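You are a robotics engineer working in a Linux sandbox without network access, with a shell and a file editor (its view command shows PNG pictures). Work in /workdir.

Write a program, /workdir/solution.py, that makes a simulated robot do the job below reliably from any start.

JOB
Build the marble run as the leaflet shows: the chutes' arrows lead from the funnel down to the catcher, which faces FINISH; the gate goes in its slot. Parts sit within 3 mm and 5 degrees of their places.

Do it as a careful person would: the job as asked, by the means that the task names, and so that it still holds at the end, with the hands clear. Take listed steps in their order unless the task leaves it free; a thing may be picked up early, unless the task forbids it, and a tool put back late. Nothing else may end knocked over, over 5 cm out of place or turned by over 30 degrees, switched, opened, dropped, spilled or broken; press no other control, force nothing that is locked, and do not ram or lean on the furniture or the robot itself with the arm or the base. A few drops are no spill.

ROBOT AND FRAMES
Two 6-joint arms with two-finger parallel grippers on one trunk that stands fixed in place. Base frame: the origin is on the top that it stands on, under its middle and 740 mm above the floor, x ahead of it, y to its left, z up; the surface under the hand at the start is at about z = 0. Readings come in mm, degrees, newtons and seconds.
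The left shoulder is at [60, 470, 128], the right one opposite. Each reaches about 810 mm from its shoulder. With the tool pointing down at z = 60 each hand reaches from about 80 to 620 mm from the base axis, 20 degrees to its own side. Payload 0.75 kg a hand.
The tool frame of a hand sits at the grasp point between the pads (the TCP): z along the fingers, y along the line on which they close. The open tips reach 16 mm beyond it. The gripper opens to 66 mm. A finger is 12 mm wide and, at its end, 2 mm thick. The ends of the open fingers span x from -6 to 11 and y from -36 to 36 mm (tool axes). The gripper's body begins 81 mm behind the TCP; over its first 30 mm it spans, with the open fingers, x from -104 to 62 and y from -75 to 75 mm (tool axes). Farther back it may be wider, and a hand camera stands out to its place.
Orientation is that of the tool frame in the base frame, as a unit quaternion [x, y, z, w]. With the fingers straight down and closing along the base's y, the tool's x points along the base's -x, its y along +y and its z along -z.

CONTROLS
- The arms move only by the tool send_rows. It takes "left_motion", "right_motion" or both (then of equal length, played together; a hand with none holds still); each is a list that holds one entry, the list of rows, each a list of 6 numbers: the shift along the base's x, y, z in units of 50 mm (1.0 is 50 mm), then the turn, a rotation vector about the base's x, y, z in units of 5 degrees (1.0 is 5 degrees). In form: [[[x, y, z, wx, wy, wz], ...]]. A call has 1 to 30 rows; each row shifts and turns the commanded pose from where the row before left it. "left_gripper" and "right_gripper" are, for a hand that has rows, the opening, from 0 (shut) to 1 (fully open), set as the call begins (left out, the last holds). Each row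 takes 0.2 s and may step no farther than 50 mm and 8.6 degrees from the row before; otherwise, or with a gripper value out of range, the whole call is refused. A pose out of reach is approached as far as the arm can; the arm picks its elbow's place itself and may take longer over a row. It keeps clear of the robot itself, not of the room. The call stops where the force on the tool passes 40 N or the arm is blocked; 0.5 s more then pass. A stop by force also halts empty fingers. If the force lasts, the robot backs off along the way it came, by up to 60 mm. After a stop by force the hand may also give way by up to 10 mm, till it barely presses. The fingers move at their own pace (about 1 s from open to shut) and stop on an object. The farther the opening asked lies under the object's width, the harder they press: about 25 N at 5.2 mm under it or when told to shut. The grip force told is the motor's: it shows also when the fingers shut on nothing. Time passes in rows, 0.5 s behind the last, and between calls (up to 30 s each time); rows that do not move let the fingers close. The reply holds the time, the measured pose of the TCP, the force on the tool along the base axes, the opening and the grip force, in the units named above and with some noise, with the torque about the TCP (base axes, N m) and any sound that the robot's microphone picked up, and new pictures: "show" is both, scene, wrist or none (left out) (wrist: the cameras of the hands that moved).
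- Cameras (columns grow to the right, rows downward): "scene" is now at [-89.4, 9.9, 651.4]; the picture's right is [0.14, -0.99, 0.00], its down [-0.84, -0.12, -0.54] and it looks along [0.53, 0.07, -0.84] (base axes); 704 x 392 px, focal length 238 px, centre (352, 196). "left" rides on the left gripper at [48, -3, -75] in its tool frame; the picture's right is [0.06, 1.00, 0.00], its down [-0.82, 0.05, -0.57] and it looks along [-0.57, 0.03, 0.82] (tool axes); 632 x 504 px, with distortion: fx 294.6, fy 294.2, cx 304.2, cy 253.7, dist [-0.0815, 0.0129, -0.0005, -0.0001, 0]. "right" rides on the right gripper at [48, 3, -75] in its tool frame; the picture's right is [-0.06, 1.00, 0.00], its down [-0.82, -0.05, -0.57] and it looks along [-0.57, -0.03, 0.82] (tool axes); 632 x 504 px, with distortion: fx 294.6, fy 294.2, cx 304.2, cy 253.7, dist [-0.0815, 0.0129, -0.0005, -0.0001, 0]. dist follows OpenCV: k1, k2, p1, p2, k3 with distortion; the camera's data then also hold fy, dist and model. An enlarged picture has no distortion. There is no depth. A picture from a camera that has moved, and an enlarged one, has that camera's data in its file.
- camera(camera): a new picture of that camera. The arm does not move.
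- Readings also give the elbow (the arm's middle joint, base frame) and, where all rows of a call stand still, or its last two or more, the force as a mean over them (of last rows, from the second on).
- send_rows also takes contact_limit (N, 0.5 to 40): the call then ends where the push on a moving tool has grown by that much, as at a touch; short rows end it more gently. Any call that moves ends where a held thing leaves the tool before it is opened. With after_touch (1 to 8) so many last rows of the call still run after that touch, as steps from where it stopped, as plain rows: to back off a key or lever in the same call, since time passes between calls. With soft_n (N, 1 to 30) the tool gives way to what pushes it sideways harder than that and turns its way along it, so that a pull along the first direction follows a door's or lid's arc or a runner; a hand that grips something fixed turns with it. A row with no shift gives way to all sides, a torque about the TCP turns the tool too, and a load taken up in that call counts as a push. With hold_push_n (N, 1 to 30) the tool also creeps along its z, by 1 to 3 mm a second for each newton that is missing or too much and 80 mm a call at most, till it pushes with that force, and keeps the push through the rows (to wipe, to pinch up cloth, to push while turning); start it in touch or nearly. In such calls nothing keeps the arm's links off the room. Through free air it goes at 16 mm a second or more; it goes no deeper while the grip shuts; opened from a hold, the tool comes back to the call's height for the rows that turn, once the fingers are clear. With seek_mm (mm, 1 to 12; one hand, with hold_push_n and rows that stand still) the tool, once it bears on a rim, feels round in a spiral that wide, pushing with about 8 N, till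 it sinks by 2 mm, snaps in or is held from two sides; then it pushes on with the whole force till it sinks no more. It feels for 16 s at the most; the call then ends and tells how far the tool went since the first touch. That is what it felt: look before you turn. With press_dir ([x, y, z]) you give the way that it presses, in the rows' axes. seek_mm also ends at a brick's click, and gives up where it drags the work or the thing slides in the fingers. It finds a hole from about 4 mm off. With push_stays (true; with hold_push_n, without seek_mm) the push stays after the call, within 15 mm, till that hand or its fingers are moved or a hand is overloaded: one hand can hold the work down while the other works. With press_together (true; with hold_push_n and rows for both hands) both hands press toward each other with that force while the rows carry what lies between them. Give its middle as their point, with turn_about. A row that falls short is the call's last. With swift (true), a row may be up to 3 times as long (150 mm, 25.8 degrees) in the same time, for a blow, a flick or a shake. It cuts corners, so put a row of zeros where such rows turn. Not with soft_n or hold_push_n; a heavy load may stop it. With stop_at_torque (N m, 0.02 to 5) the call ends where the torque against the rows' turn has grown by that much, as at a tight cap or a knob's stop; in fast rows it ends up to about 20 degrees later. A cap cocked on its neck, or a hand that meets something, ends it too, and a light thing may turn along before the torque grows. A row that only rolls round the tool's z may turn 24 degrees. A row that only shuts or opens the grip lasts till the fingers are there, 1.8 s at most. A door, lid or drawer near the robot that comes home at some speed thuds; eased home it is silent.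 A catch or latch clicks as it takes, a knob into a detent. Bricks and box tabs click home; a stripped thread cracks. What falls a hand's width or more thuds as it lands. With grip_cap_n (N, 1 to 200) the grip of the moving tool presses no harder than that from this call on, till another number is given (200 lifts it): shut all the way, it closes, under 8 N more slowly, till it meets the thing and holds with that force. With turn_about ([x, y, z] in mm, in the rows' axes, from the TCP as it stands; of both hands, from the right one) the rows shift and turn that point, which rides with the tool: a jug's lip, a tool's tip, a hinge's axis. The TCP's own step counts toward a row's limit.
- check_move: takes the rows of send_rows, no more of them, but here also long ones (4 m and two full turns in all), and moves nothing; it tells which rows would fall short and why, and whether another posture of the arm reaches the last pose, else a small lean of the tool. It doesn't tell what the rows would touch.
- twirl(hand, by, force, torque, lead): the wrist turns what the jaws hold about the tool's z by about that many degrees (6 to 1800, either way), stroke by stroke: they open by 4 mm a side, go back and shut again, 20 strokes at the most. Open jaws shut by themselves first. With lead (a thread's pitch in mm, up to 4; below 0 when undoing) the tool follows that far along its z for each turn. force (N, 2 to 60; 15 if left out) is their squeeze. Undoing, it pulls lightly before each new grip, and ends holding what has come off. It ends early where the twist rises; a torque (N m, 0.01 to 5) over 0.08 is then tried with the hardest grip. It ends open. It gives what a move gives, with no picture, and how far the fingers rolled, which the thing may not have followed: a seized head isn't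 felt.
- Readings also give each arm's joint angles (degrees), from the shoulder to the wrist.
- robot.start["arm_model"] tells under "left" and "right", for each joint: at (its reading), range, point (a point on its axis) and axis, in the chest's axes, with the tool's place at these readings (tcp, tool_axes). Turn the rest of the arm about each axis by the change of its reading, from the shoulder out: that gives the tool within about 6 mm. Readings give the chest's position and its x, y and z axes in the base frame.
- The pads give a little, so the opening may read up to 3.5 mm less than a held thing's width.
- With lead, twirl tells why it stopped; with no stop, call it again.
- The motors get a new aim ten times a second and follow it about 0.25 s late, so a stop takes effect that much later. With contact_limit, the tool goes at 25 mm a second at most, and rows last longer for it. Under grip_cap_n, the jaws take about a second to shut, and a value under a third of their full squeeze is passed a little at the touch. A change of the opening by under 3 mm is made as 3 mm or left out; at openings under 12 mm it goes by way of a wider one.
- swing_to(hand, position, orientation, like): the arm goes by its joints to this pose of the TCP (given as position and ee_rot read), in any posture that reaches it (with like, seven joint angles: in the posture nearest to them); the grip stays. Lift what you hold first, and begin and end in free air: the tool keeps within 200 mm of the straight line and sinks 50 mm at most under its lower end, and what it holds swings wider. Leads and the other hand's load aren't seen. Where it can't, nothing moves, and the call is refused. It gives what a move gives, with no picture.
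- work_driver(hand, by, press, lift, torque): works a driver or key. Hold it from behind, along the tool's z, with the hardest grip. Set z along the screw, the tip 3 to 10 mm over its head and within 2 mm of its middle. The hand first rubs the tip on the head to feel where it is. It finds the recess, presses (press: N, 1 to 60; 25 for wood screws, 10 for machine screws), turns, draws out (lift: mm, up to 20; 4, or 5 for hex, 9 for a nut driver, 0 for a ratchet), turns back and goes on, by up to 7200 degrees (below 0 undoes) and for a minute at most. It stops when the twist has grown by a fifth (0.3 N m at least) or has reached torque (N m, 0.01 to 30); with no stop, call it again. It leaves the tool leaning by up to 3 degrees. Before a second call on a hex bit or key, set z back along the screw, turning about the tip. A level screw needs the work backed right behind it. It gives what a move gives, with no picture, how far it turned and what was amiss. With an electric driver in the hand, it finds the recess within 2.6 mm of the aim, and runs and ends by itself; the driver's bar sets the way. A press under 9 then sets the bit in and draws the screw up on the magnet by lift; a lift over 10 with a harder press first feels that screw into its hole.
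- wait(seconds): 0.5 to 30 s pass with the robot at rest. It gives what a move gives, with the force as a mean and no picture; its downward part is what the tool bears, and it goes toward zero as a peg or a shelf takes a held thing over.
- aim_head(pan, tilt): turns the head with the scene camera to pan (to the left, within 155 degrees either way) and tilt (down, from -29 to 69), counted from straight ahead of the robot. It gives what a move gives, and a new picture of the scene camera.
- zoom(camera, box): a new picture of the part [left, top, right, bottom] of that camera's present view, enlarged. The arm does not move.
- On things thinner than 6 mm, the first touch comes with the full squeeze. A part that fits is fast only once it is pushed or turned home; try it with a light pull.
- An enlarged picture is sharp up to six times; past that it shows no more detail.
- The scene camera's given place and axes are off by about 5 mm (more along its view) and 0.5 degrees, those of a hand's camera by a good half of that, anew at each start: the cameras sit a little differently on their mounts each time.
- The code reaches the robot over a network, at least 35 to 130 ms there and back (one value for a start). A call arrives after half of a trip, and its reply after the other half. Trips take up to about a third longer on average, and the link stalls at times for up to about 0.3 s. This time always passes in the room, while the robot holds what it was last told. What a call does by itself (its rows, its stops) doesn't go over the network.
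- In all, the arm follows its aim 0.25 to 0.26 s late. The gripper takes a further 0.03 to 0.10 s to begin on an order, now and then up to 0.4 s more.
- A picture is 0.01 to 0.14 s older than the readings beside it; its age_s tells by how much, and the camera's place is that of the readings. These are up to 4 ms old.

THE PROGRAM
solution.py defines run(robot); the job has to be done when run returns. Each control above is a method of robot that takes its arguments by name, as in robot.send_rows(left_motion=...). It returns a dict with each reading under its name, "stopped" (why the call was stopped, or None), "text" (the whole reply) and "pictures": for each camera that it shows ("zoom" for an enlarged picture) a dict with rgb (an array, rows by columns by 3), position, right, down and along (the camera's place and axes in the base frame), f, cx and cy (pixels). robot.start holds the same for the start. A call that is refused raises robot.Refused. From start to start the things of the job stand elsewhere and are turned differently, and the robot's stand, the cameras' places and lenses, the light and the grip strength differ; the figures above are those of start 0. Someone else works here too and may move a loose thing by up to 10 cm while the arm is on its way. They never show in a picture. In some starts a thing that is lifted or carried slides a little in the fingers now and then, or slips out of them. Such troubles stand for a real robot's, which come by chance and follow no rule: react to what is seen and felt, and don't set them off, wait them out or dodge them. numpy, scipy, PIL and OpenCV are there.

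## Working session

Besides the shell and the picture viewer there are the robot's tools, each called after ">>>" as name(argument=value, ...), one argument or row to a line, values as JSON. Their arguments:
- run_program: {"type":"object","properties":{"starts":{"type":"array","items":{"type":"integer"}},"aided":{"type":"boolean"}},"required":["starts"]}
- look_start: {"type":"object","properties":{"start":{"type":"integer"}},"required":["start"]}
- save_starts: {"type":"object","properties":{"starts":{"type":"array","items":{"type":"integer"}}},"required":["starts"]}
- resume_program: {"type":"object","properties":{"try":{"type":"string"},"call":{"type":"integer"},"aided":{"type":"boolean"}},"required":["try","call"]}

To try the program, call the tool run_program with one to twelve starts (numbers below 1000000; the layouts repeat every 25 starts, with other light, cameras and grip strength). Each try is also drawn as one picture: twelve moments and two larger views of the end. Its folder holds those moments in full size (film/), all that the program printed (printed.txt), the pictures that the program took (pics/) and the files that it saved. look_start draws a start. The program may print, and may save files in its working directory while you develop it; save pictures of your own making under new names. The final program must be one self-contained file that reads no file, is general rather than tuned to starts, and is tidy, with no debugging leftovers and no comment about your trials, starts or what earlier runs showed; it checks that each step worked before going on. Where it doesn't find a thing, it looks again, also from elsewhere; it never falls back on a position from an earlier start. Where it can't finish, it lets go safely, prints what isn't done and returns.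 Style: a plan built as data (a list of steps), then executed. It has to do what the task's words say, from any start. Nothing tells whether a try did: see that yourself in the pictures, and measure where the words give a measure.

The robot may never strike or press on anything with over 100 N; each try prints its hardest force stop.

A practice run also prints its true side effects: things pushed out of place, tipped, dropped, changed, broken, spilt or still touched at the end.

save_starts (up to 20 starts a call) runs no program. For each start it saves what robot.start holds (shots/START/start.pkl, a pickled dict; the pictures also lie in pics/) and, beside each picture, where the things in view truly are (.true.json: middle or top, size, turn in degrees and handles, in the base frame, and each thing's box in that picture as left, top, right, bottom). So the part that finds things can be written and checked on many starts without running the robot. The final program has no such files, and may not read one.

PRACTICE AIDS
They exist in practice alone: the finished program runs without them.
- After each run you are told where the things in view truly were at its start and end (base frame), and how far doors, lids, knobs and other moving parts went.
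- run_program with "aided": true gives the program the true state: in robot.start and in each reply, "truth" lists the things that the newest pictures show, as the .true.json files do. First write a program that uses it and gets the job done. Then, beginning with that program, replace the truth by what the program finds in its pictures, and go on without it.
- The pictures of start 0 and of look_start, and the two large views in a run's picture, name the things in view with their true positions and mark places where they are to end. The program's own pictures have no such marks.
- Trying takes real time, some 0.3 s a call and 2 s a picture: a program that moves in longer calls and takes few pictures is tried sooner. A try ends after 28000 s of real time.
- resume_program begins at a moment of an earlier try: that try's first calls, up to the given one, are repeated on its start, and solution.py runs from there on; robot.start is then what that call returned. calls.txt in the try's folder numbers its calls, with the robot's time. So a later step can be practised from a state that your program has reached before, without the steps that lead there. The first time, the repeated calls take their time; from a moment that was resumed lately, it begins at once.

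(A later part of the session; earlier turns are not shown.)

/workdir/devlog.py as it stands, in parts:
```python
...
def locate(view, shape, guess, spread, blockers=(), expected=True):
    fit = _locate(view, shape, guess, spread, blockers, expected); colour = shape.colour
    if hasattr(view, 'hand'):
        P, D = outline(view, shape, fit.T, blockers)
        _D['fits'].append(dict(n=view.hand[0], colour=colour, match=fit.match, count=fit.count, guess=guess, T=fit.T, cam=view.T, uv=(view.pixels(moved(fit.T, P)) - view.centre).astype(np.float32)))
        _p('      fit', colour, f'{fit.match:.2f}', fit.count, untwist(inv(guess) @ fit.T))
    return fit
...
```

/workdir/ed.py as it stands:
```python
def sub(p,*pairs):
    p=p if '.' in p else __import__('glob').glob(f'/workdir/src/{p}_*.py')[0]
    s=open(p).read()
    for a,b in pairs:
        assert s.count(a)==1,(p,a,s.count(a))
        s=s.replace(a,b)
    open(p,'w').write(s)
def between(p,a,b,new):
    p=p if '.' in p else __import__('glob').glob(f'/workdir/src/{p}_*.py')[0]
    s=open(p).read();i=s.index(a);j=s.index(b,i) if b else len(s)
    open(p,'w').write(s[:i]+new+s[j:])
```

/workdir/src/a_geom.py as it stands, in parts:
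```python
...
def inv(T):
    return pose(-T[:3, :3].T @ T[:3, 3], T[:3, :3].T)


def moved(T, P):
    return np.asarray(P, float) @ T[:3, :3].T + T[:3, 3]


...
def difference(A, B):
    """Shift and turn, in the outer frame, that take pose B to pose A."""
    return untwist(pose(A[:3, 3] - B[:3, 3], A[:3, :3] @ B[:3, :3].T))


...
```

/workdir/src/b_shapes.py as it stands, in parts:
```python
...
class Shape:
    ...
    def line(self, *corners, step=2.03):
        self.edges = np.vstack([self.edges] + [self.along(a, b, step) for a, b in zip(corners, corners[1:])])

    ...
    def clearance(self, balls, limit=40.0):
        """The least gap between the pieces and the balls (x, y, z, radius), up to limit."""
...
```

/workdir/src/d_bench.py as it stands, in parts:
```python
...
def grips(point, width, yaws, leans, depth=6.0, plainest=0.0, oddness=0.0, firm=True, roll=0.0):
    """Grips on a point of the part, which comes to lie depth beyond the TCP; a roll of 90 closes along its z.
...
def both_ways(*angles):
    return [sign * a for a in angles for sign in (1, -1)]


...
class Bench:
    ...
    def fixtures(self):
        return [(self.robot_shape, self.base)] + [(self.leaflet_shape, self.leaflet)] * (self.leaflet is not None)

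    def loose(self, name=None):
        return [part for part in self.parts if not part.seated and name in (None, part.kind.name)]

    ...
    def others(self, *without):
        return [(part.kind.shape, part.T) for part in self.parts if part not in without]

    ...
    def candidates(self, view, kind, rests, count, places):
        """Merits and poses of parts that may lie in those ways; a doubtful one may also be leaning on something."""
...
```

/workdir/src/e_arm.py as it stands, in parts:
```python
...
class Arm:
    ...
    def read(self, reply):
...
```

```bash
cd /workdir && cat src/e_arm.py
```

```text
# ---------------------------------------------------------------- an arm

class Trouble(Exception):
    """Something did not go as planned."""


class Overload(Trouble):
    """A move was stopped by the force on the hand."""


class NoPath(Trouble):
    """Something stands in the way of every path that was tried."""


FRICTION = np.array([0.12, 0.78, 0.4, 0.1, 0.18, 0.18])
ERROR_SPREAD = np.r_[2, 1, 1, 2.5, 2.5, 2.5, 4, 4, 7, 0.3, 0.3, 0.3, 10, 10, 2, 0.3, 0.3]


def give(q):
    """By how much the aim has to lead the joints at angles q: for their sag, and for their friction."""
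    elbow, wrist, T = chain(np.zeros(3), np.r_[0, q[1:]])
    levers = np.diff([0, elbow[0], wrist[0], T[0, 3]]) / 100
    sag = np.array([0, 0.96 - levers @ [0.365, 0.465, 0.1], -0.56, 0, 0.08 - 0.14 * levers[2], 0])
    return sag, FRICTION + [0, 0.17 * levers[0], 0, 0, 0, 0]


class Arm:
    """One arm. Joint angles are those of the readings; tool and camera poses are true ones, in the world.

    The joints are soft and stick, so the aim leads them; a Kalman filter keeps track of the aim and of the sag.
    The readings are off by joint offsets and by the mounts, which sights of the board give.
    """

    def __init__(self, robot, side):
        self.robot, self.side = robot, side
        self.shoulder = np.array(robot.start["arm_model"][side]["point"][1]) + robot.start["chest position"]
        self.park = np.array([np.sign(self.shoulder[1]) * 60, -30, 100, 0, 100, 0])
        self.read(robot.start)
        self.mount = inv(self.told) @ View(robot.start["pictures"][side]).told
        self.sights, self.gain, self.picture = [], np.ones(3), None
        self.held = self.grip = self.hold = None
        self.keep_out, self.caution = make_keep_out(), 0.0
        self.adopt(np.zeros(17))
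        self.lose_aim(shifted(self.told, 8 * UP))

    def read(self, reply):
        self.told = pose(reply[self.side + "_position"], Rotation.from_quat(reply[self.side + "_ee_rot"]).as_matrix())
        self.q = solve_joints(self.shoulder, self.told)
        if self.q is None:
            mirror = -np.sign(self.shoulder[1])
            self.q = np.delete(reply[self.side + "_joint angles"], 2) * [mirror, 1, 1, mirror, 1, mirror]
        self.gap = reply[self.side + "_finger_gap"]
        self.force = np.array(reply.get(self.side + "_mean force", reply[self.side + "_contact_force"]))

    def lose_aim(self, likeliest_aim):
        self.aim, self.lead, self.sag = likeliest_aim, np.zeros(6), np.zeros(6)
        self.doubt = np.diag(np.square([4, 4, 8, 1, 1, 0.7, 0.05, 0.3, 0.2, 0.1, 0.15, 0.1]))

    def adopt(self, errors, lens=None):
        """errors: of the joints (6), the camera's mount (6) and the base (5); lens: the camera in the fingers' frame."""
        mount = self.mount @ twist(errors[6:12])
        self.errors, self.lens = errors, mount if lens is None else lens
        self.base, self.flange = twist(np.r_[errors[12:], 0]), mount @ inv(self.lens)
        self.from_world, self.from_tool = inv(self.base), inv(self.flange)

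    def tool_at(self, q):
        return self.base @ chain(self.shoulder, q + self.errors[:6])[2] @ self.flange

    @property
    def tool(self):
        return self.tool_at(self.q)

    def inward(self, T):
        """The level direction from a pose towards the shoulder."""
        return rot("z", heading(self.shoulder - T[:3, 3]))[:, 0]

    def joints_for(self, T, margin=0.0):
        q = solve_joints(self.shoulder, self.from_world @ T @ self.from_tool)
        if q is None:
            return None
        q -= self.errors[:6]
        return q if (JOINT_LOW + margin < q).all() and (q < JOINT_HIGH - margin).all() else None

    def balls(self, q, gap):
        """The fingers, and the hand's body with the forearm, as balls in the world."""
        elbow, wrist, _ = chain(self.shoulder, q)
        forearm = [(*(wrist + t * (elbow - wrist)), 38) for t in (0.2, 0.4, 0.6)]
        fingers, body = (placed(self.tool_at(q), balls) for balls in hand_balls(round(gap)))
        return fingers, np.vstack([body, forearm])

    def leeway(self, q, gap):
        """How far the hand is from where the robot does not let it go."""
        balls = placed(chain(self.shoulder, q)[2], np.vstack(hand_balls(round(gap))))
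        return self.keep_out.clearance(balls) - self.caution

    def look(self, part=None):
        """The view of the hand's camera, with a close-up of the given or the held part where that is small."""
        if self.picture is None:
            self.send([], show="wrist")
        view = View(self.picture, self.gain)
        view.T = self.tool @ self.lens
        view.blockers = [(make_fingers(round(self.gap + 4 * bool(self.held))), self.tool)]
        part = Part(self.held.kind, self.tool @ self.hold) if self.held else part
        if part and part.kind.radius < 25:
            corner = np.clip(view.pixels(part.middle[None])[0] - view.size / 4, 0, view.size / 2).astype(int)
            box = np.r_[corner, corner + view.size // 2].tolist()
            view.near = View(self.robot.zoom(camera=self.side, box=box)["pictures"]["zoom"], self.gain)
            view.near.T, view.near.blockers = view.T @ inv(view.told) @ view.near.told, view.blockers
        return view

    def learn_errors(self, view, believed, fit):
        """Take in one more sight: a thing that stands at the believed pose was fitted in the view."""
        information = np.linalg.inv(np.linalg.inv(fit.information + 1e-4 * np.eye(6)) + np.diag([0.2] * 3 + [0.01] * 3))
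        values, vectors = np.linalg.eigh(information)
        sight = self.q, inv(view.T) @ fit.T, inv(believed), (vectors * np.sqrt(values)).T
        self.sights.append(sight)

        def residuals(e):
            base, mount = twist(np.r_[e[12:], 0]), self.mount @ twist(e[6:12])
            return np.concatenate([W @ untwist(back @ base @ chain(self.shoulder, q + e[:6])[2] @ mount @ seen)
                                   for q, seen, back, W in self.sights] + [e / ERROR_SPREAD])

        self.adopt(least_squares(residuals, self.errors, loss="soft_l1", f_scale=2, max_nfev=10).x)

    def aim_for(self, q, lead):
        return chain(self.shoulder, q + give(q)[0] + self.sag + lead)[2]

    def learn_sag(self, start, ways):
        """Update the aim and the sag from where the joints rest that were last sent the given ways."""
        aimed = solve_joints(self.shoulder, self.aim)
        nudged = [solve_joints(self.shoulder, stepped(self.aim, 0.01 * e)) for e in np.eye(6)]
        if any(q is None for q in [aimed, *nudged]):
            return
        sag, friction = give(self.q)
        surprise = aimed - self.q - sag - self.sag - ways * friction
        used = (ways != 0) & ((abs(self.q - start) > 0.08) | (ways * surprise > 0.12))
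        self.doubt[6:, 6:] += np.diag(0.015 * FRICTION)
        H = np.c_[-(np.array(nudged) - aimed).T / 0.01, np.eye(6)][used]
        gain = self.doubt @ H.T @ np.linalg.inv(H @ self.doubt @ H.T + 0.15**2 * np.eye(len(H)))
        change = gain @ surprise[used]
        self.doubt -= gain @ H @ self.doubt
        self.aim, self.sag = stepped(self.aim, change[:6]), self.sag + change[6:]
        aimed = solve_joints(self.shoulder, self.aim)
        if aimed is not None:
            self.lead = aimed - self.q - sag - self.sag

    def send(self, aims, rest=1, opening=None, show="none"):
        """Play the aims as rows, and then so many rows of rest."""
        rows = []
        for aim in aims:
            d = difference(aim, self.aim)
            n = int(max(np.linalg.norm(d[:3]) / 49, np.linalg.norm(d[3:]) / 8.4)) + 1
            rows += [(d / n / [50, 50, 50, 5, 5, 5]).tolist()] * n
            self.aim = aim
        rows += [[0.0] * 6] * rest
        options = {} if opening is None else {self.side + "_gripper": float(np.clip(opening / 66, 0, 1))}
        while rows:
            options[self.side + "_motion"], rows = [rows[:30]], rows[30:]
            try:
                reply = self.robot.send_rows(show="none" if rows else show, **options)
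                self.read(reply)
                self.picture = reply["pictures"].get(self.side)
                why = reply["stopped"] or next((reply[key] for key in reply if "out of reach" in key), None)
            except self.robot.Refused as refusal:
                why = str(refusal)
            if why:
                self.lose_aim(shifted(self.told, 4 * UP))
                self.caution += 4 * ("robot's body" in why)
                raise (Overload if "force" in why else Trouble)(f"the {self.side} arm was stopped: {why}")

    def follow(self, path, pace=44.0, free=True, **options):
        """Go through the joint waypoints, at most pace mm a row, and ease into the last."""
        start, here, ways, lead, aims = self.q, self.q, np.zeros(6), self.lead, []
        for k, goal in enumerate(path):
            length = max(abs(goal - here) @ [8, 8, 7, 0, 0, 0] / 1.4, abs(goal - here).max() * 5, 1e-3)
            marks = list(np.linspace(0, 1, int(length / pace) + 2)[1:])
            if k == len(path) - 1:
                marks[-1:-1] = [1 - left / length for left in (14, 4, 1) if 1.5 * left < length * marks[0]]
            moving = abs(goal - here) > 0.03
            ways = np.where(moving, np.sign(goal - here), ways)
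            lead = np.where(moving, ways * give(goal)[1], lead)
            aims += [self.aim_for(here + t * (goal - here), lead) for t in marks]
            here = goal
        self.lead = lead
        self.send(aims, **options)
        if free:
            if self.falls_short(here):
                self.send([], **options)
            if self.falls_short(here):
                self.relax()
                self.lose_aim(self.aim)
                raise Trouble(f"the {self.side} arm is held up")
            self.learn_sag(start, ways)

    def falls_short(self, goal):
        return np.linalg.norm((self.tool_at(goal) - self.tool)[:3, 3]) > 17 + 3 * np.sqrt(self.doubt[:3, :3].trace())

    def relax(self):
        """Bring the aim back to where the joints are, so that they press on nothing."""
        self.lead = self.lead / 2
        self.send([self.aim_for(self.q, self.lead)])

    def reach(self, *poses, **options):
        """Go through tool poses that lie close together."""
        path = [self.joints_for(T) for T in poses]
        if any(q is None for q in path) or abs(np.diff([self.q] + path, axis=0)).max() > 60:
            raise Trouble(f"the {self.side} hand cannot get there")
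        self.follow(path, **options)

    def rise(self, height, **options):
        """Go straight up, as far as the arm can."""
        for share in (1, 0.7, 0.4):
            if self.joints_for(shifted(self.tool, share * height * UP)) is not None:
                return self.reach(shifted(self.tool, share * height * UP), pace=14, **options)

    def press(self, *poses, **options):
        """Go slowly through poses of which the last lies beyond a touch."""
        with suppress(Overload):
            self.reach(*poses, pace=4, free=False, **options)

    def set_fingers(self, opening, **options):
        self.send([], rest=3, opening=opening, **options)
        if opening > 0 and abs(self.gap - opening) > 3:
            self.send([], rest=5, opening=opening, **options)

    def holds(self):
        """Whether the fingers' gap allows that they hold the part; a pinched wall is too thin to tell by it."""
        return self.held is not None and self.gap > 0.6 * self.grip.width - 2.5
```

```bash
cd /workdir && for spec in b_shapes:193 d_bench:112 d_bench:116 d_bench:161 d_bench:222 d_bench:310 f_plan:80 f_plan:107 f_plan:151 g_build:153 g_build:199; do f=${spec%:*}; n=${spec#*:}; echo "--- $spec"; sed -n "$((n-2)),$((n+2))p" src/$f.py; done; sed -n 1,30p devlog.py
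```

```text
--- b_shapes:193
    """A card that leans back on its stand; the origin is the middle of its foot."""
    s = Shape()
    s.line(*[(x, y, z) for x, y, z in ((0, -210, 2), (0, 210, 2), (134, 210, 265), (134, -210, 265), (0, -210, 2))], step=6)
    s.piece([(x, y, z) for x, z in ((0, 0), (0, 2), (134, 265), (195, 0)) for y in (-210, 210)])
    return s
--- d_bench:112
             + end_to_end(0, 0, 40) + end_to_end(36, SPIGOT, 24.5)),
        Kind("column", make_column(), [upright, rot("y", 90), over], round_about,
             grips((0, 0, 24), 38, [0], leans + [-60]) + grips((0, 0, 24), 38, [0], from_below + both_ways(90), firm=False)
             + by_the_wall(17.7, 40) + end_to_end(0, 0, 40, sides=[0])),
        Kind("gate", make_gate(), [rot("y", 90), rot("x", 90), over], [np.eye(4), pose(R=rot("z", 180))],
--- d_bench:116
        Kind("gate", make_gate(), [rot("y", 90), rot("x", 90), over], [np.eye(4), pose(R=rot("z", 180))],
             [grip for yaw, width in ((0, 21), (90, 14))
              for grip in grips((0, 0, 26), width, [yaw], (-55, -60, -65, -70), depth=13.5, plainest=-65, oddness=yaw / 45)
              + grips((0, 0, 26), width, [yaw], both_ways(75, 90, 105, 135), depth=13.5, firm=False)]
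             + grips((0, 0, 16.4), 33, (0, 180), range(0, 180, 15), depth=12.5, oddness=4, firm=False, roll=90))]
--- d_bench:161

def sight(view, kind, guesses, blockers=()):
    """The best fit of a part near one of the guesses (pose, spread); a later one that differs has to be clearly better."""
    best = None
    for T, spread in guesses:
--- d_bench:222
    def is_clear(self, p, radius, parts=()):
        """Whether a ball at p is outside the robot, the leaflet and those parts."""
        return all(shape.clearance(np.r_[moved(inv(T), p), radius][None]) > 0 for shape, T in [*self.fixtures(), *parts])

    def find_board(self, view):
--- d_bench:310
        found = []
        for rests in (kind.rests[:1], kind.rests[1:]):
            for merit, T in self.candidates(view, kind, rests, count - len(found), places) if len(found) < count else ():
                part = Part(kind, T)
                if (merit > 0.62 and len(found) < count and self.is_clear(part.middle, kind.girth / 2 - 6)
--- f_plan:80
            hover = None if q is None else arm.joints_for(shifted(tool, HOVER * UP), 1)
            if hover is not None and abs(hover - q).max() < 35:
                failed = sum(who is arm and np.linalg.norm(difference(tool, where)) < 25 for who, where in self.failures)
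                cost = (awkwardness(q) + awkwardness(hover)) / 2 + 40 * tool[2, 1] ** 2 + 4 * failed
                if skew != SQUARE:
--- f_plan:107

    def cheapest(self, kind, T, obstacles, costs, limit):
        """Of the arms and grips that cost so much at a move's other end, the best one: (cost, arm, grip, stance at T)."""
        best = None
        for (arm, grip), cost in sorted(costs.items(), key=lambda item: item[1] + item[0][1].oddness):
--- f_plan:151
        for rank, rest in enumerate(kind.rests):
            slants = {grip: kind.slant(grip, kind.rests[:rank or 1]) for grip in kind.grips}
            onward = {(arm, grip): 20 + 8 * slant for arm in self.arms for grip, slant in slants.items() if slant < 0.55}
            move = self.by_way_of_the_top(part, rest, takes, onward, obstacles, np.inf, 100)
            if move:
--- g_build:153
            for shrink in (1, 0.5, 0.25):
                if fit.match < 0.8:
                    closer = locate(view, bench.board_shape, fit.T, shrink * spread / (1 + len(arm.sights)), bench.others())
                    fit = max(fit, closer, key=lambda f: f.match)
            if fit.match > 0.6:
--- g_build:199
        """The place for a move's part, which is now at pose T, as this view and the last ones show the marble run."""
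        bench, part, below = self.bench, move.part, [self.done[other] for other in supports(step)]
        blockers = [(part.kind.shape, T)] + [(other.kind.shape, other.T) for other in bench.loose() if other is not part]
        for spread in np.outer((1, 3), (1.5, 1.5, 1.5, 0.3, 0.3, 0.3)):
            fit = locate(view, bench.structure(), self.board_seen, spread, blockers)


# ======== development logging (not part of the final program)
import pickle as _pk, time as _time, traceback as _tb
np.set_printoptions(precision=1, suppress=True, linewidth=250)
_D = dict(sights=[], pics={}, fits=[], looks=[], scenes=[], states=[]); _S = dict(n=0, t=_time.time(), clock=0, pic=0, npic=0, mov=0)
_F = open('log.txt', 'w')
def _p(*a): print(f"[{_S['n']:3d} {_S['clock']:4.0f}s]", *a, file=_F, flush=True)
class _Robot:
    def __init__(s, r): s._r = r; s.start = r.start; s.Refused = r.Refused
    def __getattr__(s, k):
        f = getattr(s._r, k)
        def g(**kw):
            t = _time.time(); r = f(**kw); _S['n'] += 1; _S['clock'] = r.get('clock', _S['clock']); _S['last'] = r
            _S['pic' if r['pictures'] else 'mov'] += _time.time() - t; _S['npic'] += bool(r['pictures'])
            for key in r['pictures']: _D['pics'].setdefault(key, []).append(_S['n']); r['pictures'][key]['n'] = _S['n']
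            if r.get('stopped') or any('out of reach' in x for x in r): _p('  STOP', r.get('stopped'), [(x, r[x]) for x in r if 'out of reach' in x])
            snd = [l for l in r['text'].split('\n') if 'sound' in l or 'hear' in l or 'microph' in l]
            if snd: _p('  SOUND', snd)
            return r
        return g
def _wrap(cls, name, after=None, before=None):
    f = getattr(cls, name)
    def g(s, *a, **k):
        if before: before(s, *a, **k)
        t = _time.process_time(); r = f(s, *a, **k)
        if after: after(s, r, _time.process_time() - t, *a, **k)
        return r
    setattr(cls, name, g)
_locate = locate
```

```bash
cd /workdir && mkdir -p bak/src_6 && cp src/*.py bak/src_6/ && python3 - <<'E'
from ed import *
sub('b',('''    s.line(*[(x, y, z) for x, y, z in ((0, -210, 2), (0, 210, 2), (134, 210, 265), (134, -210, 265), (0, -210, 2))], step=6)''','''    s.line((0, -210, 2), (0, 210, 2), (134, 210, 265), (134, -210, 265), (0, -210, 2), step=6)'''))
sub('d',('''             grips((0, 0, 24), 38, [0], leans + [-60]) + grips((0, 0, 24), 38, [0], from_below + both_ways(90), firm=False)
''','''             grips((0, 0, 24), 38, [0], leans + [-60])
             + grips((0, 0, 24), 38, [0], from_below + both_ways(90), firm=False)
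'''),
('''              for grip in grips((0, 0, 26), width, [yaw], (-55, -60, -65, -70), depth=13.5, plainest=-65, oddness=yaw / 45)
''','''              for grip in grips((0, 0, 26), width, [yaw], (-55, -60, -65, -70), depth=13.5, plainest=-65,
                                oddness=yaw / 45)
'''),
('''"""The best fit of a part near one of the guesses (pose, spread); a later one that differs has to be clearly better."""''','''"""The best fit of a part near one of the guesses (pose, spread); a later, different one has to be much better."""'''),
('''        return all(shape.clearance(np.r_[moved(inv(T), p), radius][None]) > 0 for shape, T in [*self.fixtures(), *parts])
''','''        things = [*self.fixtures(), *parts]
        return all(shape.clearance(np.r_[moved(inv(T), p), radius][None]) > 0 for shape, T in things)
'''),
('''            for merit, T in self.candidates(view, kind, rests, count - len(found), places) if len(found) < count else ():
''','''            if len(found) == count:
                break
            for merit, T in self.candidates(view, kind, rests, count - len(found), places):
'''))
sub('e',('''        self.force = np.array(reply.get(self.side + "_mean force", reply[self.side + "_contact_force"]))
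''',''),
('''"""errors: of the joints (6), the camera's mount (6) and the base (5); lens: the camera in the fingers' frame."""''','''"""errors: of the joints (6), the camera's mount (6), the base (5); lens: the camera in the fingers' frame."""'''))
sub('f',('''                failed = sum(who is arm and np.linalg.norm(difference(tool, where)) < 25 for who, where in self.failures)
''','''                failed = sum(who is arm and np.linalg.norm(difference(tool, T)) < 25 for who, T in self.failures)
'''),
('''"""Of the arms and grips that cost so much at a move's other end, the best one: (cost, arm, grip, stance at T)."""''','''"""Of the arms and grips that cost so much at a move's other end, the best: (cost, arm, grip, stance at T)."""'''),
('''            onward = {(arm, grip): 20 + 8 * slant for arm in self.arms for grip, slant in slants.items() if slant < 0.55}
''','''            onward = {(arm, grip): 20 + 8 * slant
                      for arm in self.arms for grip, slant in slants.items() if slant < 0.55}
'''))
sub('g',('''                    closer = locate(view, bench.board_shape, fit.T, shrink * spread / (1 + len(arm.sights)), bench.others())
                    fit = max(fit, closer, key=lambda f: f.match)
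''','''                    narrower = shrink * spread / (1 + len(arm.sights))
                    closer = locate(view, bench.board_shape, fit.T, narrower, bench.others())
                    fit = max(fit, closer, key=lambda f: f.match)
'''),
('''        blockers = [(part.kind.shape, T)] + [(other.kind.shape, other.T) for other in bench.loose() if other is not part]
''','''        blockers = [(part.kind.shape, T)]
        blockers += [(other.kind.shape, other.T) for other in bench.loose() if other is not part]
'''))
s=open('devlog.py').read()
s=s.replace("class _Robot:","Arm.force = property(lambda a: np.array(_S['last'].get(a.side + '_mean force', _S['last'][a.side + '_contact_force'])))\nclass _Robot:",1)
open('devlog.py','w').write(s)
E
awk 'length > 120 {print FILENAME":"FNR": "length}' src/*.py; cat src/f_plan.py
```

```text
# ---------------------------------------------------------------- choosing grips and paths

HOVER = 48.0


@dataclass(frozen=True)
class Skew:
    """How far a hand that is short of room stands aside of a grip, and turned; closing, the fingers square the part."""
    aside: float = 0.0
    turn: float = 0.0

    def tool(self, T, grip):
        square = T @ grip.T
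        return stepped(square, np.r_[self.aside * square[:3, 1], 0, 0, self.turn])

    def opening(self, grip):
        return min(grip.opening + 2 * abs(self.aside) + 0.3 * abs(self.turn), 66)


SQUARE = Skew()
SKEWS = [Skew(aside, turn) for aside in (0, 10, -10) for turn in (0, 10, -10, 20, -20)]


@dataclass
class Stance:
    """How a hand stands at a part: the part's pose as the grip counts it, and the joint angles there and above."""
    T: np.ndarray
    q: np.ndarray
    hover: np.ndarray
    cost: float
    skew: Skew = SQUARE


@dataclass
class Move:
    """One pick and place; it is final where it ends in the marble run rather than on the top."""
    part: Part
    arm: Arm
    grip: Grip
    take: Stance
    put: Stance
    final: bool
    cost: float


def short_of(value, wanted, unit):
    return (max(wanted - value, 0) / unit) ** 2


def awkwardness(q):
    return (short_of(q[2], 50, 20) + short_of(q[2], 35, 5) + short_of(q[4], 35, 12) + short_of(-q[4], -110, 8)
            + (q[3] / 70) ** 2 + short_of(-abs(q[5]), -135, 20) + (q[5] / 250) ** 2)


class Planner:
    def __init__(self, bench, arms):
        self.bench, self.arms, self.failures, self.rng = bench, arms, [], np.random.default_rng(0)

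    def crowding(self, arm, q, opening, obstacles):
        fingers, body = arm.balls(q, opening)
        floor = np.where(self.bench.over_board(fingers[:, :3]), PLATE, 0)
        near = fingers[fingers[:, 2] - floor > 8]
        tips = obstacles.clearance(near if floor.any() and len(near) < len(fingers) else fingers, 12)
        bulk = min(obstacles.clearance(body, 25), 2 * (body[:, 2] - body[:, 3]).min())
        leeway = arm.leeway(q, opening)
        if (fingers[:, 2] - floor).min() < 0.5 or tips < 1 or bulk < 3 or leeway < -10:
            return np.inf
        clutter = self.bench.clutter.clearance(np.vstack([fingers, body]), 8)
        return short_of(tips, 12, 4) + short_of(bulk, 25, 8) + short_of(clutter, 8, 5) + short_of(leeway, 10, 4)

    def stance(self, arm, kind, T, grip, obstacles, limit=np.inf, skews=(SQUARE,)):
        """The best way for an arm to take that grip on a part at pose T, if there is one that costs under limit."""
        reachable = []
        for twin, skew in itertools.product(kind.twins, skews):
            tool = skew.tool(T @ twin, grip)
            q = arm.joints_for(tool, 3) if tool[2, 2] < -0.3 and abs(tool[2, 1]) < 0.3 else None
            hover = None if q is None else arm.joints_for(shifted(tool, HOVER * UP), 1)
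            if hover is not None and abs(hover - q).max() < 35:
                failed = sum(who is arm and np.linalg.norm(difference(tool, T)) < 25 for who, T in self.failures)
                cost = (awkwardness(q) + awkwardness(hover)) / 2 + 40 * tool[2, 1] ** 2 + 4 * failed
                if skew != SQUARE:
                    fingers = placed(inv(T @ twin) @ tool, hand_balls(round(skew.opening(grip)))[0])
                    cost += 3 + (skew.turn / 10) ** 2 if kind.shape.clearance(fingers) > 3 else np.inf
                reachable.append(Stance(T @ twin, q, hover, cost, skew))
        best = None
        for stance in sorted(reachable, key=lambda s: s.cost):
            if stance.cost < limit:
                stance.cost += self.crowding(arm, stance.q, stance.skew.opening(grip), obstacles)
                if stance.cost < limit:
                    best, limit = stance, stance.cost
        return best

    def stances(self, kind, T, obstacles, skews=(SQUARE,)):
        found = {(arm, grip): self.stance(arm, kind, T, grip, obstacles, skews=skews)
                 for arm in self.arms for grip in kind.grips}
        return {key: stance for key, stance in found.items() if stance}

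    def takes(self, part, obstacles):
        """The ways to pick a part up; skewed ones too, where the square ones are all poor."""
        found = self.stances(part.kind, part.T, obstacles)
        if all(stance.cost > 10 for stance in found.values()):
            found = self.stances(part.kind, part.T, obstacles, SKEWS)
        return found

    def cheapest(self, kind, T, obstacles, costs, limit):
        """Of the arms and grips that cost so much at a move's other end, the best: (cost, arm, grip, stance at T)."""
        best = None
        for (arm, grip), cost in sorted(costs.items(), key=lambda item: item[1] + item[0][1].oddness):
            sunk = cost + grip.oddness
            stance = self.stance(arm, kind, T, grip, obstacles, limit - sunk) if sunk < limit else None
            if stance:
                limit = sunk + stance.cost
                best = limit, arm, grip, stance
        return best

    def free_places(self, kind, rest, obstacles, count):
        """Poses in which a part can be set down on a clear patch of the top, with what their tightness costs."""
        rng, bench, yaws = self.rng, self.bench, np.arange(0, 360, 15)
        T0 = kind.lying(rest, 0, np.zeros(3))
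        for _ in range(20 * count):
            place = rng.uniform(40, 560), np.clip(rng.normal(0, 170), -340, 340), 0
            T = pose(place, rot("z", rng.choice(yaws))) @ T0
            balls = placed(T, kind.balls)
            gap = min(obstacles.clearance(balls, 35), bench.clutter.clearance(balls, 35))
            if gap > 12 and not bench.over_board(balls[:, :3], 12).any() and bench.on_top(balls[:, :3]).all():
                yield T, short_of(gap, 35, 15)
                count -= 1
                if not count:
                    return

    def by_way_of_the_top(self, part, rest, takes, onward, obstacles, limit, tries):
        """The first of two moves, which sets the part down for one of the arms and grips whose costs onward holds."""
        kind, best = part.kind, None
        costs, onward = ({key: cost for key, cost in costs.items() if kind.slant(key[1], [rest]) < 0.7}
                         for costs in ({key: stance.cost for key, stance in takes.items()}, onward))
        for T, cost in self.free_places(kind, rest, obstacles, tries * bool(costs and onward)):
            second = self.cheapest(kind, T, obstacles, onward, limit - cost)
            first = second and self.cheapest(kind, T, obstacles, costs, limit - cost - second[0])
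            if first:
                limit, (_, arm, grip, stance) = cost + first[0] + second[0], first
                best = Move(part, arm, grip, takes[arm, grip], stance, False, limit + 7)
        return best

    def aside(self, part, takes=None):
        """A move that leaves a part nearer to its usual way up, or else where it can be turned that way."""
        kind, obstacles = part.kind, self.bench.obstacles(without=part)
        takes = takes or self.takes(part, obstacles)
        for rank, rest in enumerate(kind.rests):
            slants = {grip: kind.slant(grip, kind.rests[:rank or 1]) for grip in kind.grips}
            onward = {(arm, grip): 20 + 8 * slant
                      for arm in self.arms for grip, slant in slants.items() if slant < 0.55}
            move = self.by_way_of_the_top(part, rest, takes, onward, obstacles, np.inf, 100)
            if move:
                return move
        return None

    def move(self, part, goal):
        """The next move that brings a part towards its goal, or None."""
        obstacles = self.bench.obstacles(without=part)
        takes, puts = self.takes(part, obstacles), self.stances(part.kind, goal, obstacles)
        puts = {(arm, grip): stance for (arm, grip), stance in puts.items() if grip.firm}
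        if not takes or not puts:
            return None
        moves = [Move(part, arm, grip, take, puts[arm, grip], True, take.cost + puts[arm, grip].cost + grip.oddness)
                 for (arm, grip), take in takes.items() if (arm, grip) in puts]
        best = min(moves, key=lambda move: move.cost, default=None)
        limit = best.cost - 7 if best else np.inf
        if limit > min(s.cost for s in takes.values()) + min(s.cost for s in puts.values()):
            onward = {key: stance.cost for key, stance in puts.items()}
            best = self.by_way_of_the_top(part, part.kind.rests[0], takes, onward, obstacles, limit, 260) or best
        return best or self.aside(part, takes)

    def gap_at(self, arm, q, obstacles):
        """The room around an arm, allowing for what it holds to slide down, and for a loose part to be anywhere."""
        balls = np.vstack(arm.balls(q, arm.gap))
        load = placed(arm.tool_at(q) @ arm.hold, arm.held.kind.balls) if arm.held else balls[:0]
        floor = min((balls[:, 2] - balls[:, 3]).min(), load[:, 2].min(initial=np.inf)) - 25
        return min(obstacles.clearance(np.vstack([balls, load, load - [0, 0, 18, 0]]), 30), floor,
                   arm.leeway(q, arm.gap) + 10)

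    def raised(self, arm, q):
        """Joint angles higher and higher above q, drawn in where the arm is too short, and the tucked posture."""
        T, steps = arm.tool_at(q), [[]]
        for rise in (30, 70, 120, 180):
            for pull in (0, 0.3, 0.7, 1.2, -0.3, -0.7):
                up = arm.joints_for(shifted(T, rise * (UP + pull * arm.inward(T))), 1)
                if up is not None and abs(up - q).max() < 60:
                    steps.append([up])
                    break
        return steps + [steps[-1] + [np.r_[q[0], arm.park[1:5], q[5]]]]

    def path(self, arm, goal):
        """Joint waypoints to the goal that keep clear of everything, no higher than need be."""
        obstacles = self.bench.obstacles(without=arm.held)
        ends = [self.gap_at(arm, q, obstacles) for q in (arm.q, goal)]
        pairs = itertools.product(enumerate(self.raised(arm, arm.q)), enumerate(self.raised(arm, goal)))
        best, widest = None, -np.inf
        for (_, leaving), (_, coming) in sorted(pairs, key=lambda pair: pair[0][0] + pair[1][0]):
            path, least = [arm.q, *leaving, *coming[::-1], goal], np.inf
            for a, b in zip(path, path[1:]):
                for q in np.linspace(a, b, int(abs(b - a) @ [8, 8, 7, 3, 3, 1.5] / 22) + 2)[1:]:
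                    if least > widest:
                        wanted = min(24, *[gap - 2 + 0.25 * np.linalg.norm((arm.tool_at(q) - arm.tool_at(end))[:2, 3])
                                           for gap, end in zip(ends, (arm.q, goal))])
                        least = min(least, self.gap_at(arm, q, obstacles) - wanted)
            if least >= 0:
                return path[1:]
            if least > widest:
                best, widest = path[1:], least
        if widest < -16:
            raise NoPath(f"the {arm.side} arm has no clear path")
        return best

    def viewpoints(self, arm, target, count):
        """Up to count postures from which the hand's camera sees the target from a short way off."""
        rng, obstacles, found = self.rng, self.bench.obstacles(), []
        for _ in range(16 * count if np.linalg.norm(target - arm.shoulder) < 750 else 0):
            R = (rot("z", heading(target - arm.shoulder)) @ rot("x", rng.uniform(-22, 22))
                 @ pointing(target, 0, rng.uniform(-10, 40))[:3, :3] @ rot("z", rng.uniform(-140, 140)))
            eye = target - R @ [-0.4, 0, 0.92] * rng.uniform(200, 280)
            q = arm.joints_for(pose(eye - R @ arm.lens[:3, 3], R), 8)
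            if (q is not None and q[2] > 40 and arm.tool_at(q)[2, 3] > 130 and len(found) < count
                    and not obstacles.hides(target[None], eye, 0)[0] and self.gap_at(arm, q, obstacles) >= 30):
                found.append(q)
        return sorted(found, key=awkwardness)

    def varied_viewpoints(self, arm, target, count):
        """Viewpoints that are as unlike each other as may be."""
        found = self.viewpoints(arm, target, 150)
        chosen = found[:1]
        while len(chosen) < min(count, len(found)):
            chosen.append(max(found, key=lambda q: min(np.linalg.norm((q - c) * [2, 1, 1, 1, 1, 0.5]) for c in chosen)))
        return chosen[:1] + sorted(chosen[1:], key=lambda q: q[5])
```

```bash
cd /workdir && sed -n 295,342p src/d_bench.py
```

```text
            return locate(local, kind.shape, T, loosely(T, *spread), known, False)

        def leaning(fit):
            for _ in range(3):
                last, fit = fit, fit_near(fit.T, 7, 7, 9, 6)
                if not last.match + 0.03 < fit.match < 0.9:
                    break
            return fit.match - 0.12, fit.T

        guesses = [T for rest in rests for T in self.guesses(view, kind, rest, count, known, places)]
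        flat = sorted((fit_near(T, 3, 1.5, 0.7, 5) for T in [*guesses, *places]), key=lambda fit: -fit.match)
        doubtful = [fit for fit in flat[:count + 3] if 0.25 < fit.match < 0.8]
        return sorted([*((fit.match, fit.T) for fit in flat), *map(leaning, doubtful)], key=lambda pair: -pair[0])

    def find(self, view, kind, count, places=(), doubted=()):
        """Add up to count parts of a kind from the view, passing over those that are like the doubted ones."""
        found = []
        for rests in (kind.rests[:1], kind.rests[1:]):
            if len(found) == count:
                break
            for merit, T in self.candidates(view, kind, rests, count - len(found), places):
                part = Part(kind, T)
                if (merit > 0.62 and len(found) < count and self.is_clear(part.middle, kind.girth / 2 - 6)
                        and part.apart_from([*self.parts, *doubted], view)):
                    found.append(part)
                    self.parts.append(part)
        return found

    def find_clutter(self, view):
        """Whatever else lies about, as low prisms."""
        odd = ~view.mask("wood")
        for shape, T in self.others():
            odd &= ~grown(view.silhouette(shape, T), 4)
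        self.clutter = Shape()
        for contour in cv2.findContours(opened(odd, 9).astype(np.uint8), cv2.RETR_LIST, cv2.CHAIN_APPROX_NONE)[0]:
            P = view.on_level(contour[::4, 0], 5)
            if len(P) > 8 and 10 < np.ptp(P[:, :2], axis=0).max() < 110 and self.on_top(P).all():
                self.clutter.piece(np.vstack([P - 5 * UP, P + 11 * UP]))

    def unseen_places(self):
        """Places short of the leaflet that something hides from the scene camera, the widest patches' middles first."""
        P = np.array(list(itertools.product(np.arange(-140, self.board[0, 3] + 190, 30), range(-720, 721, 30), [10.0])))
        P[self.over_board(P), 2] += PLATE
        P = P[self.on_top(P) & [self.is_clear(p, 12, self.others()) for p in P]]
        u, v = np.clip(np.rint(self.view.pixels(P)), 0, self.view.size - 1).astype(int).T
        bare = self.view.mask("wood")[v, u] | self.over_board(P, 10)
        P = P[~(bare & self.view.sees(P, self.others()))]
        width = (np.linalg.norm(P[:, None] - P, axis=2) < 65).sum(1)
```

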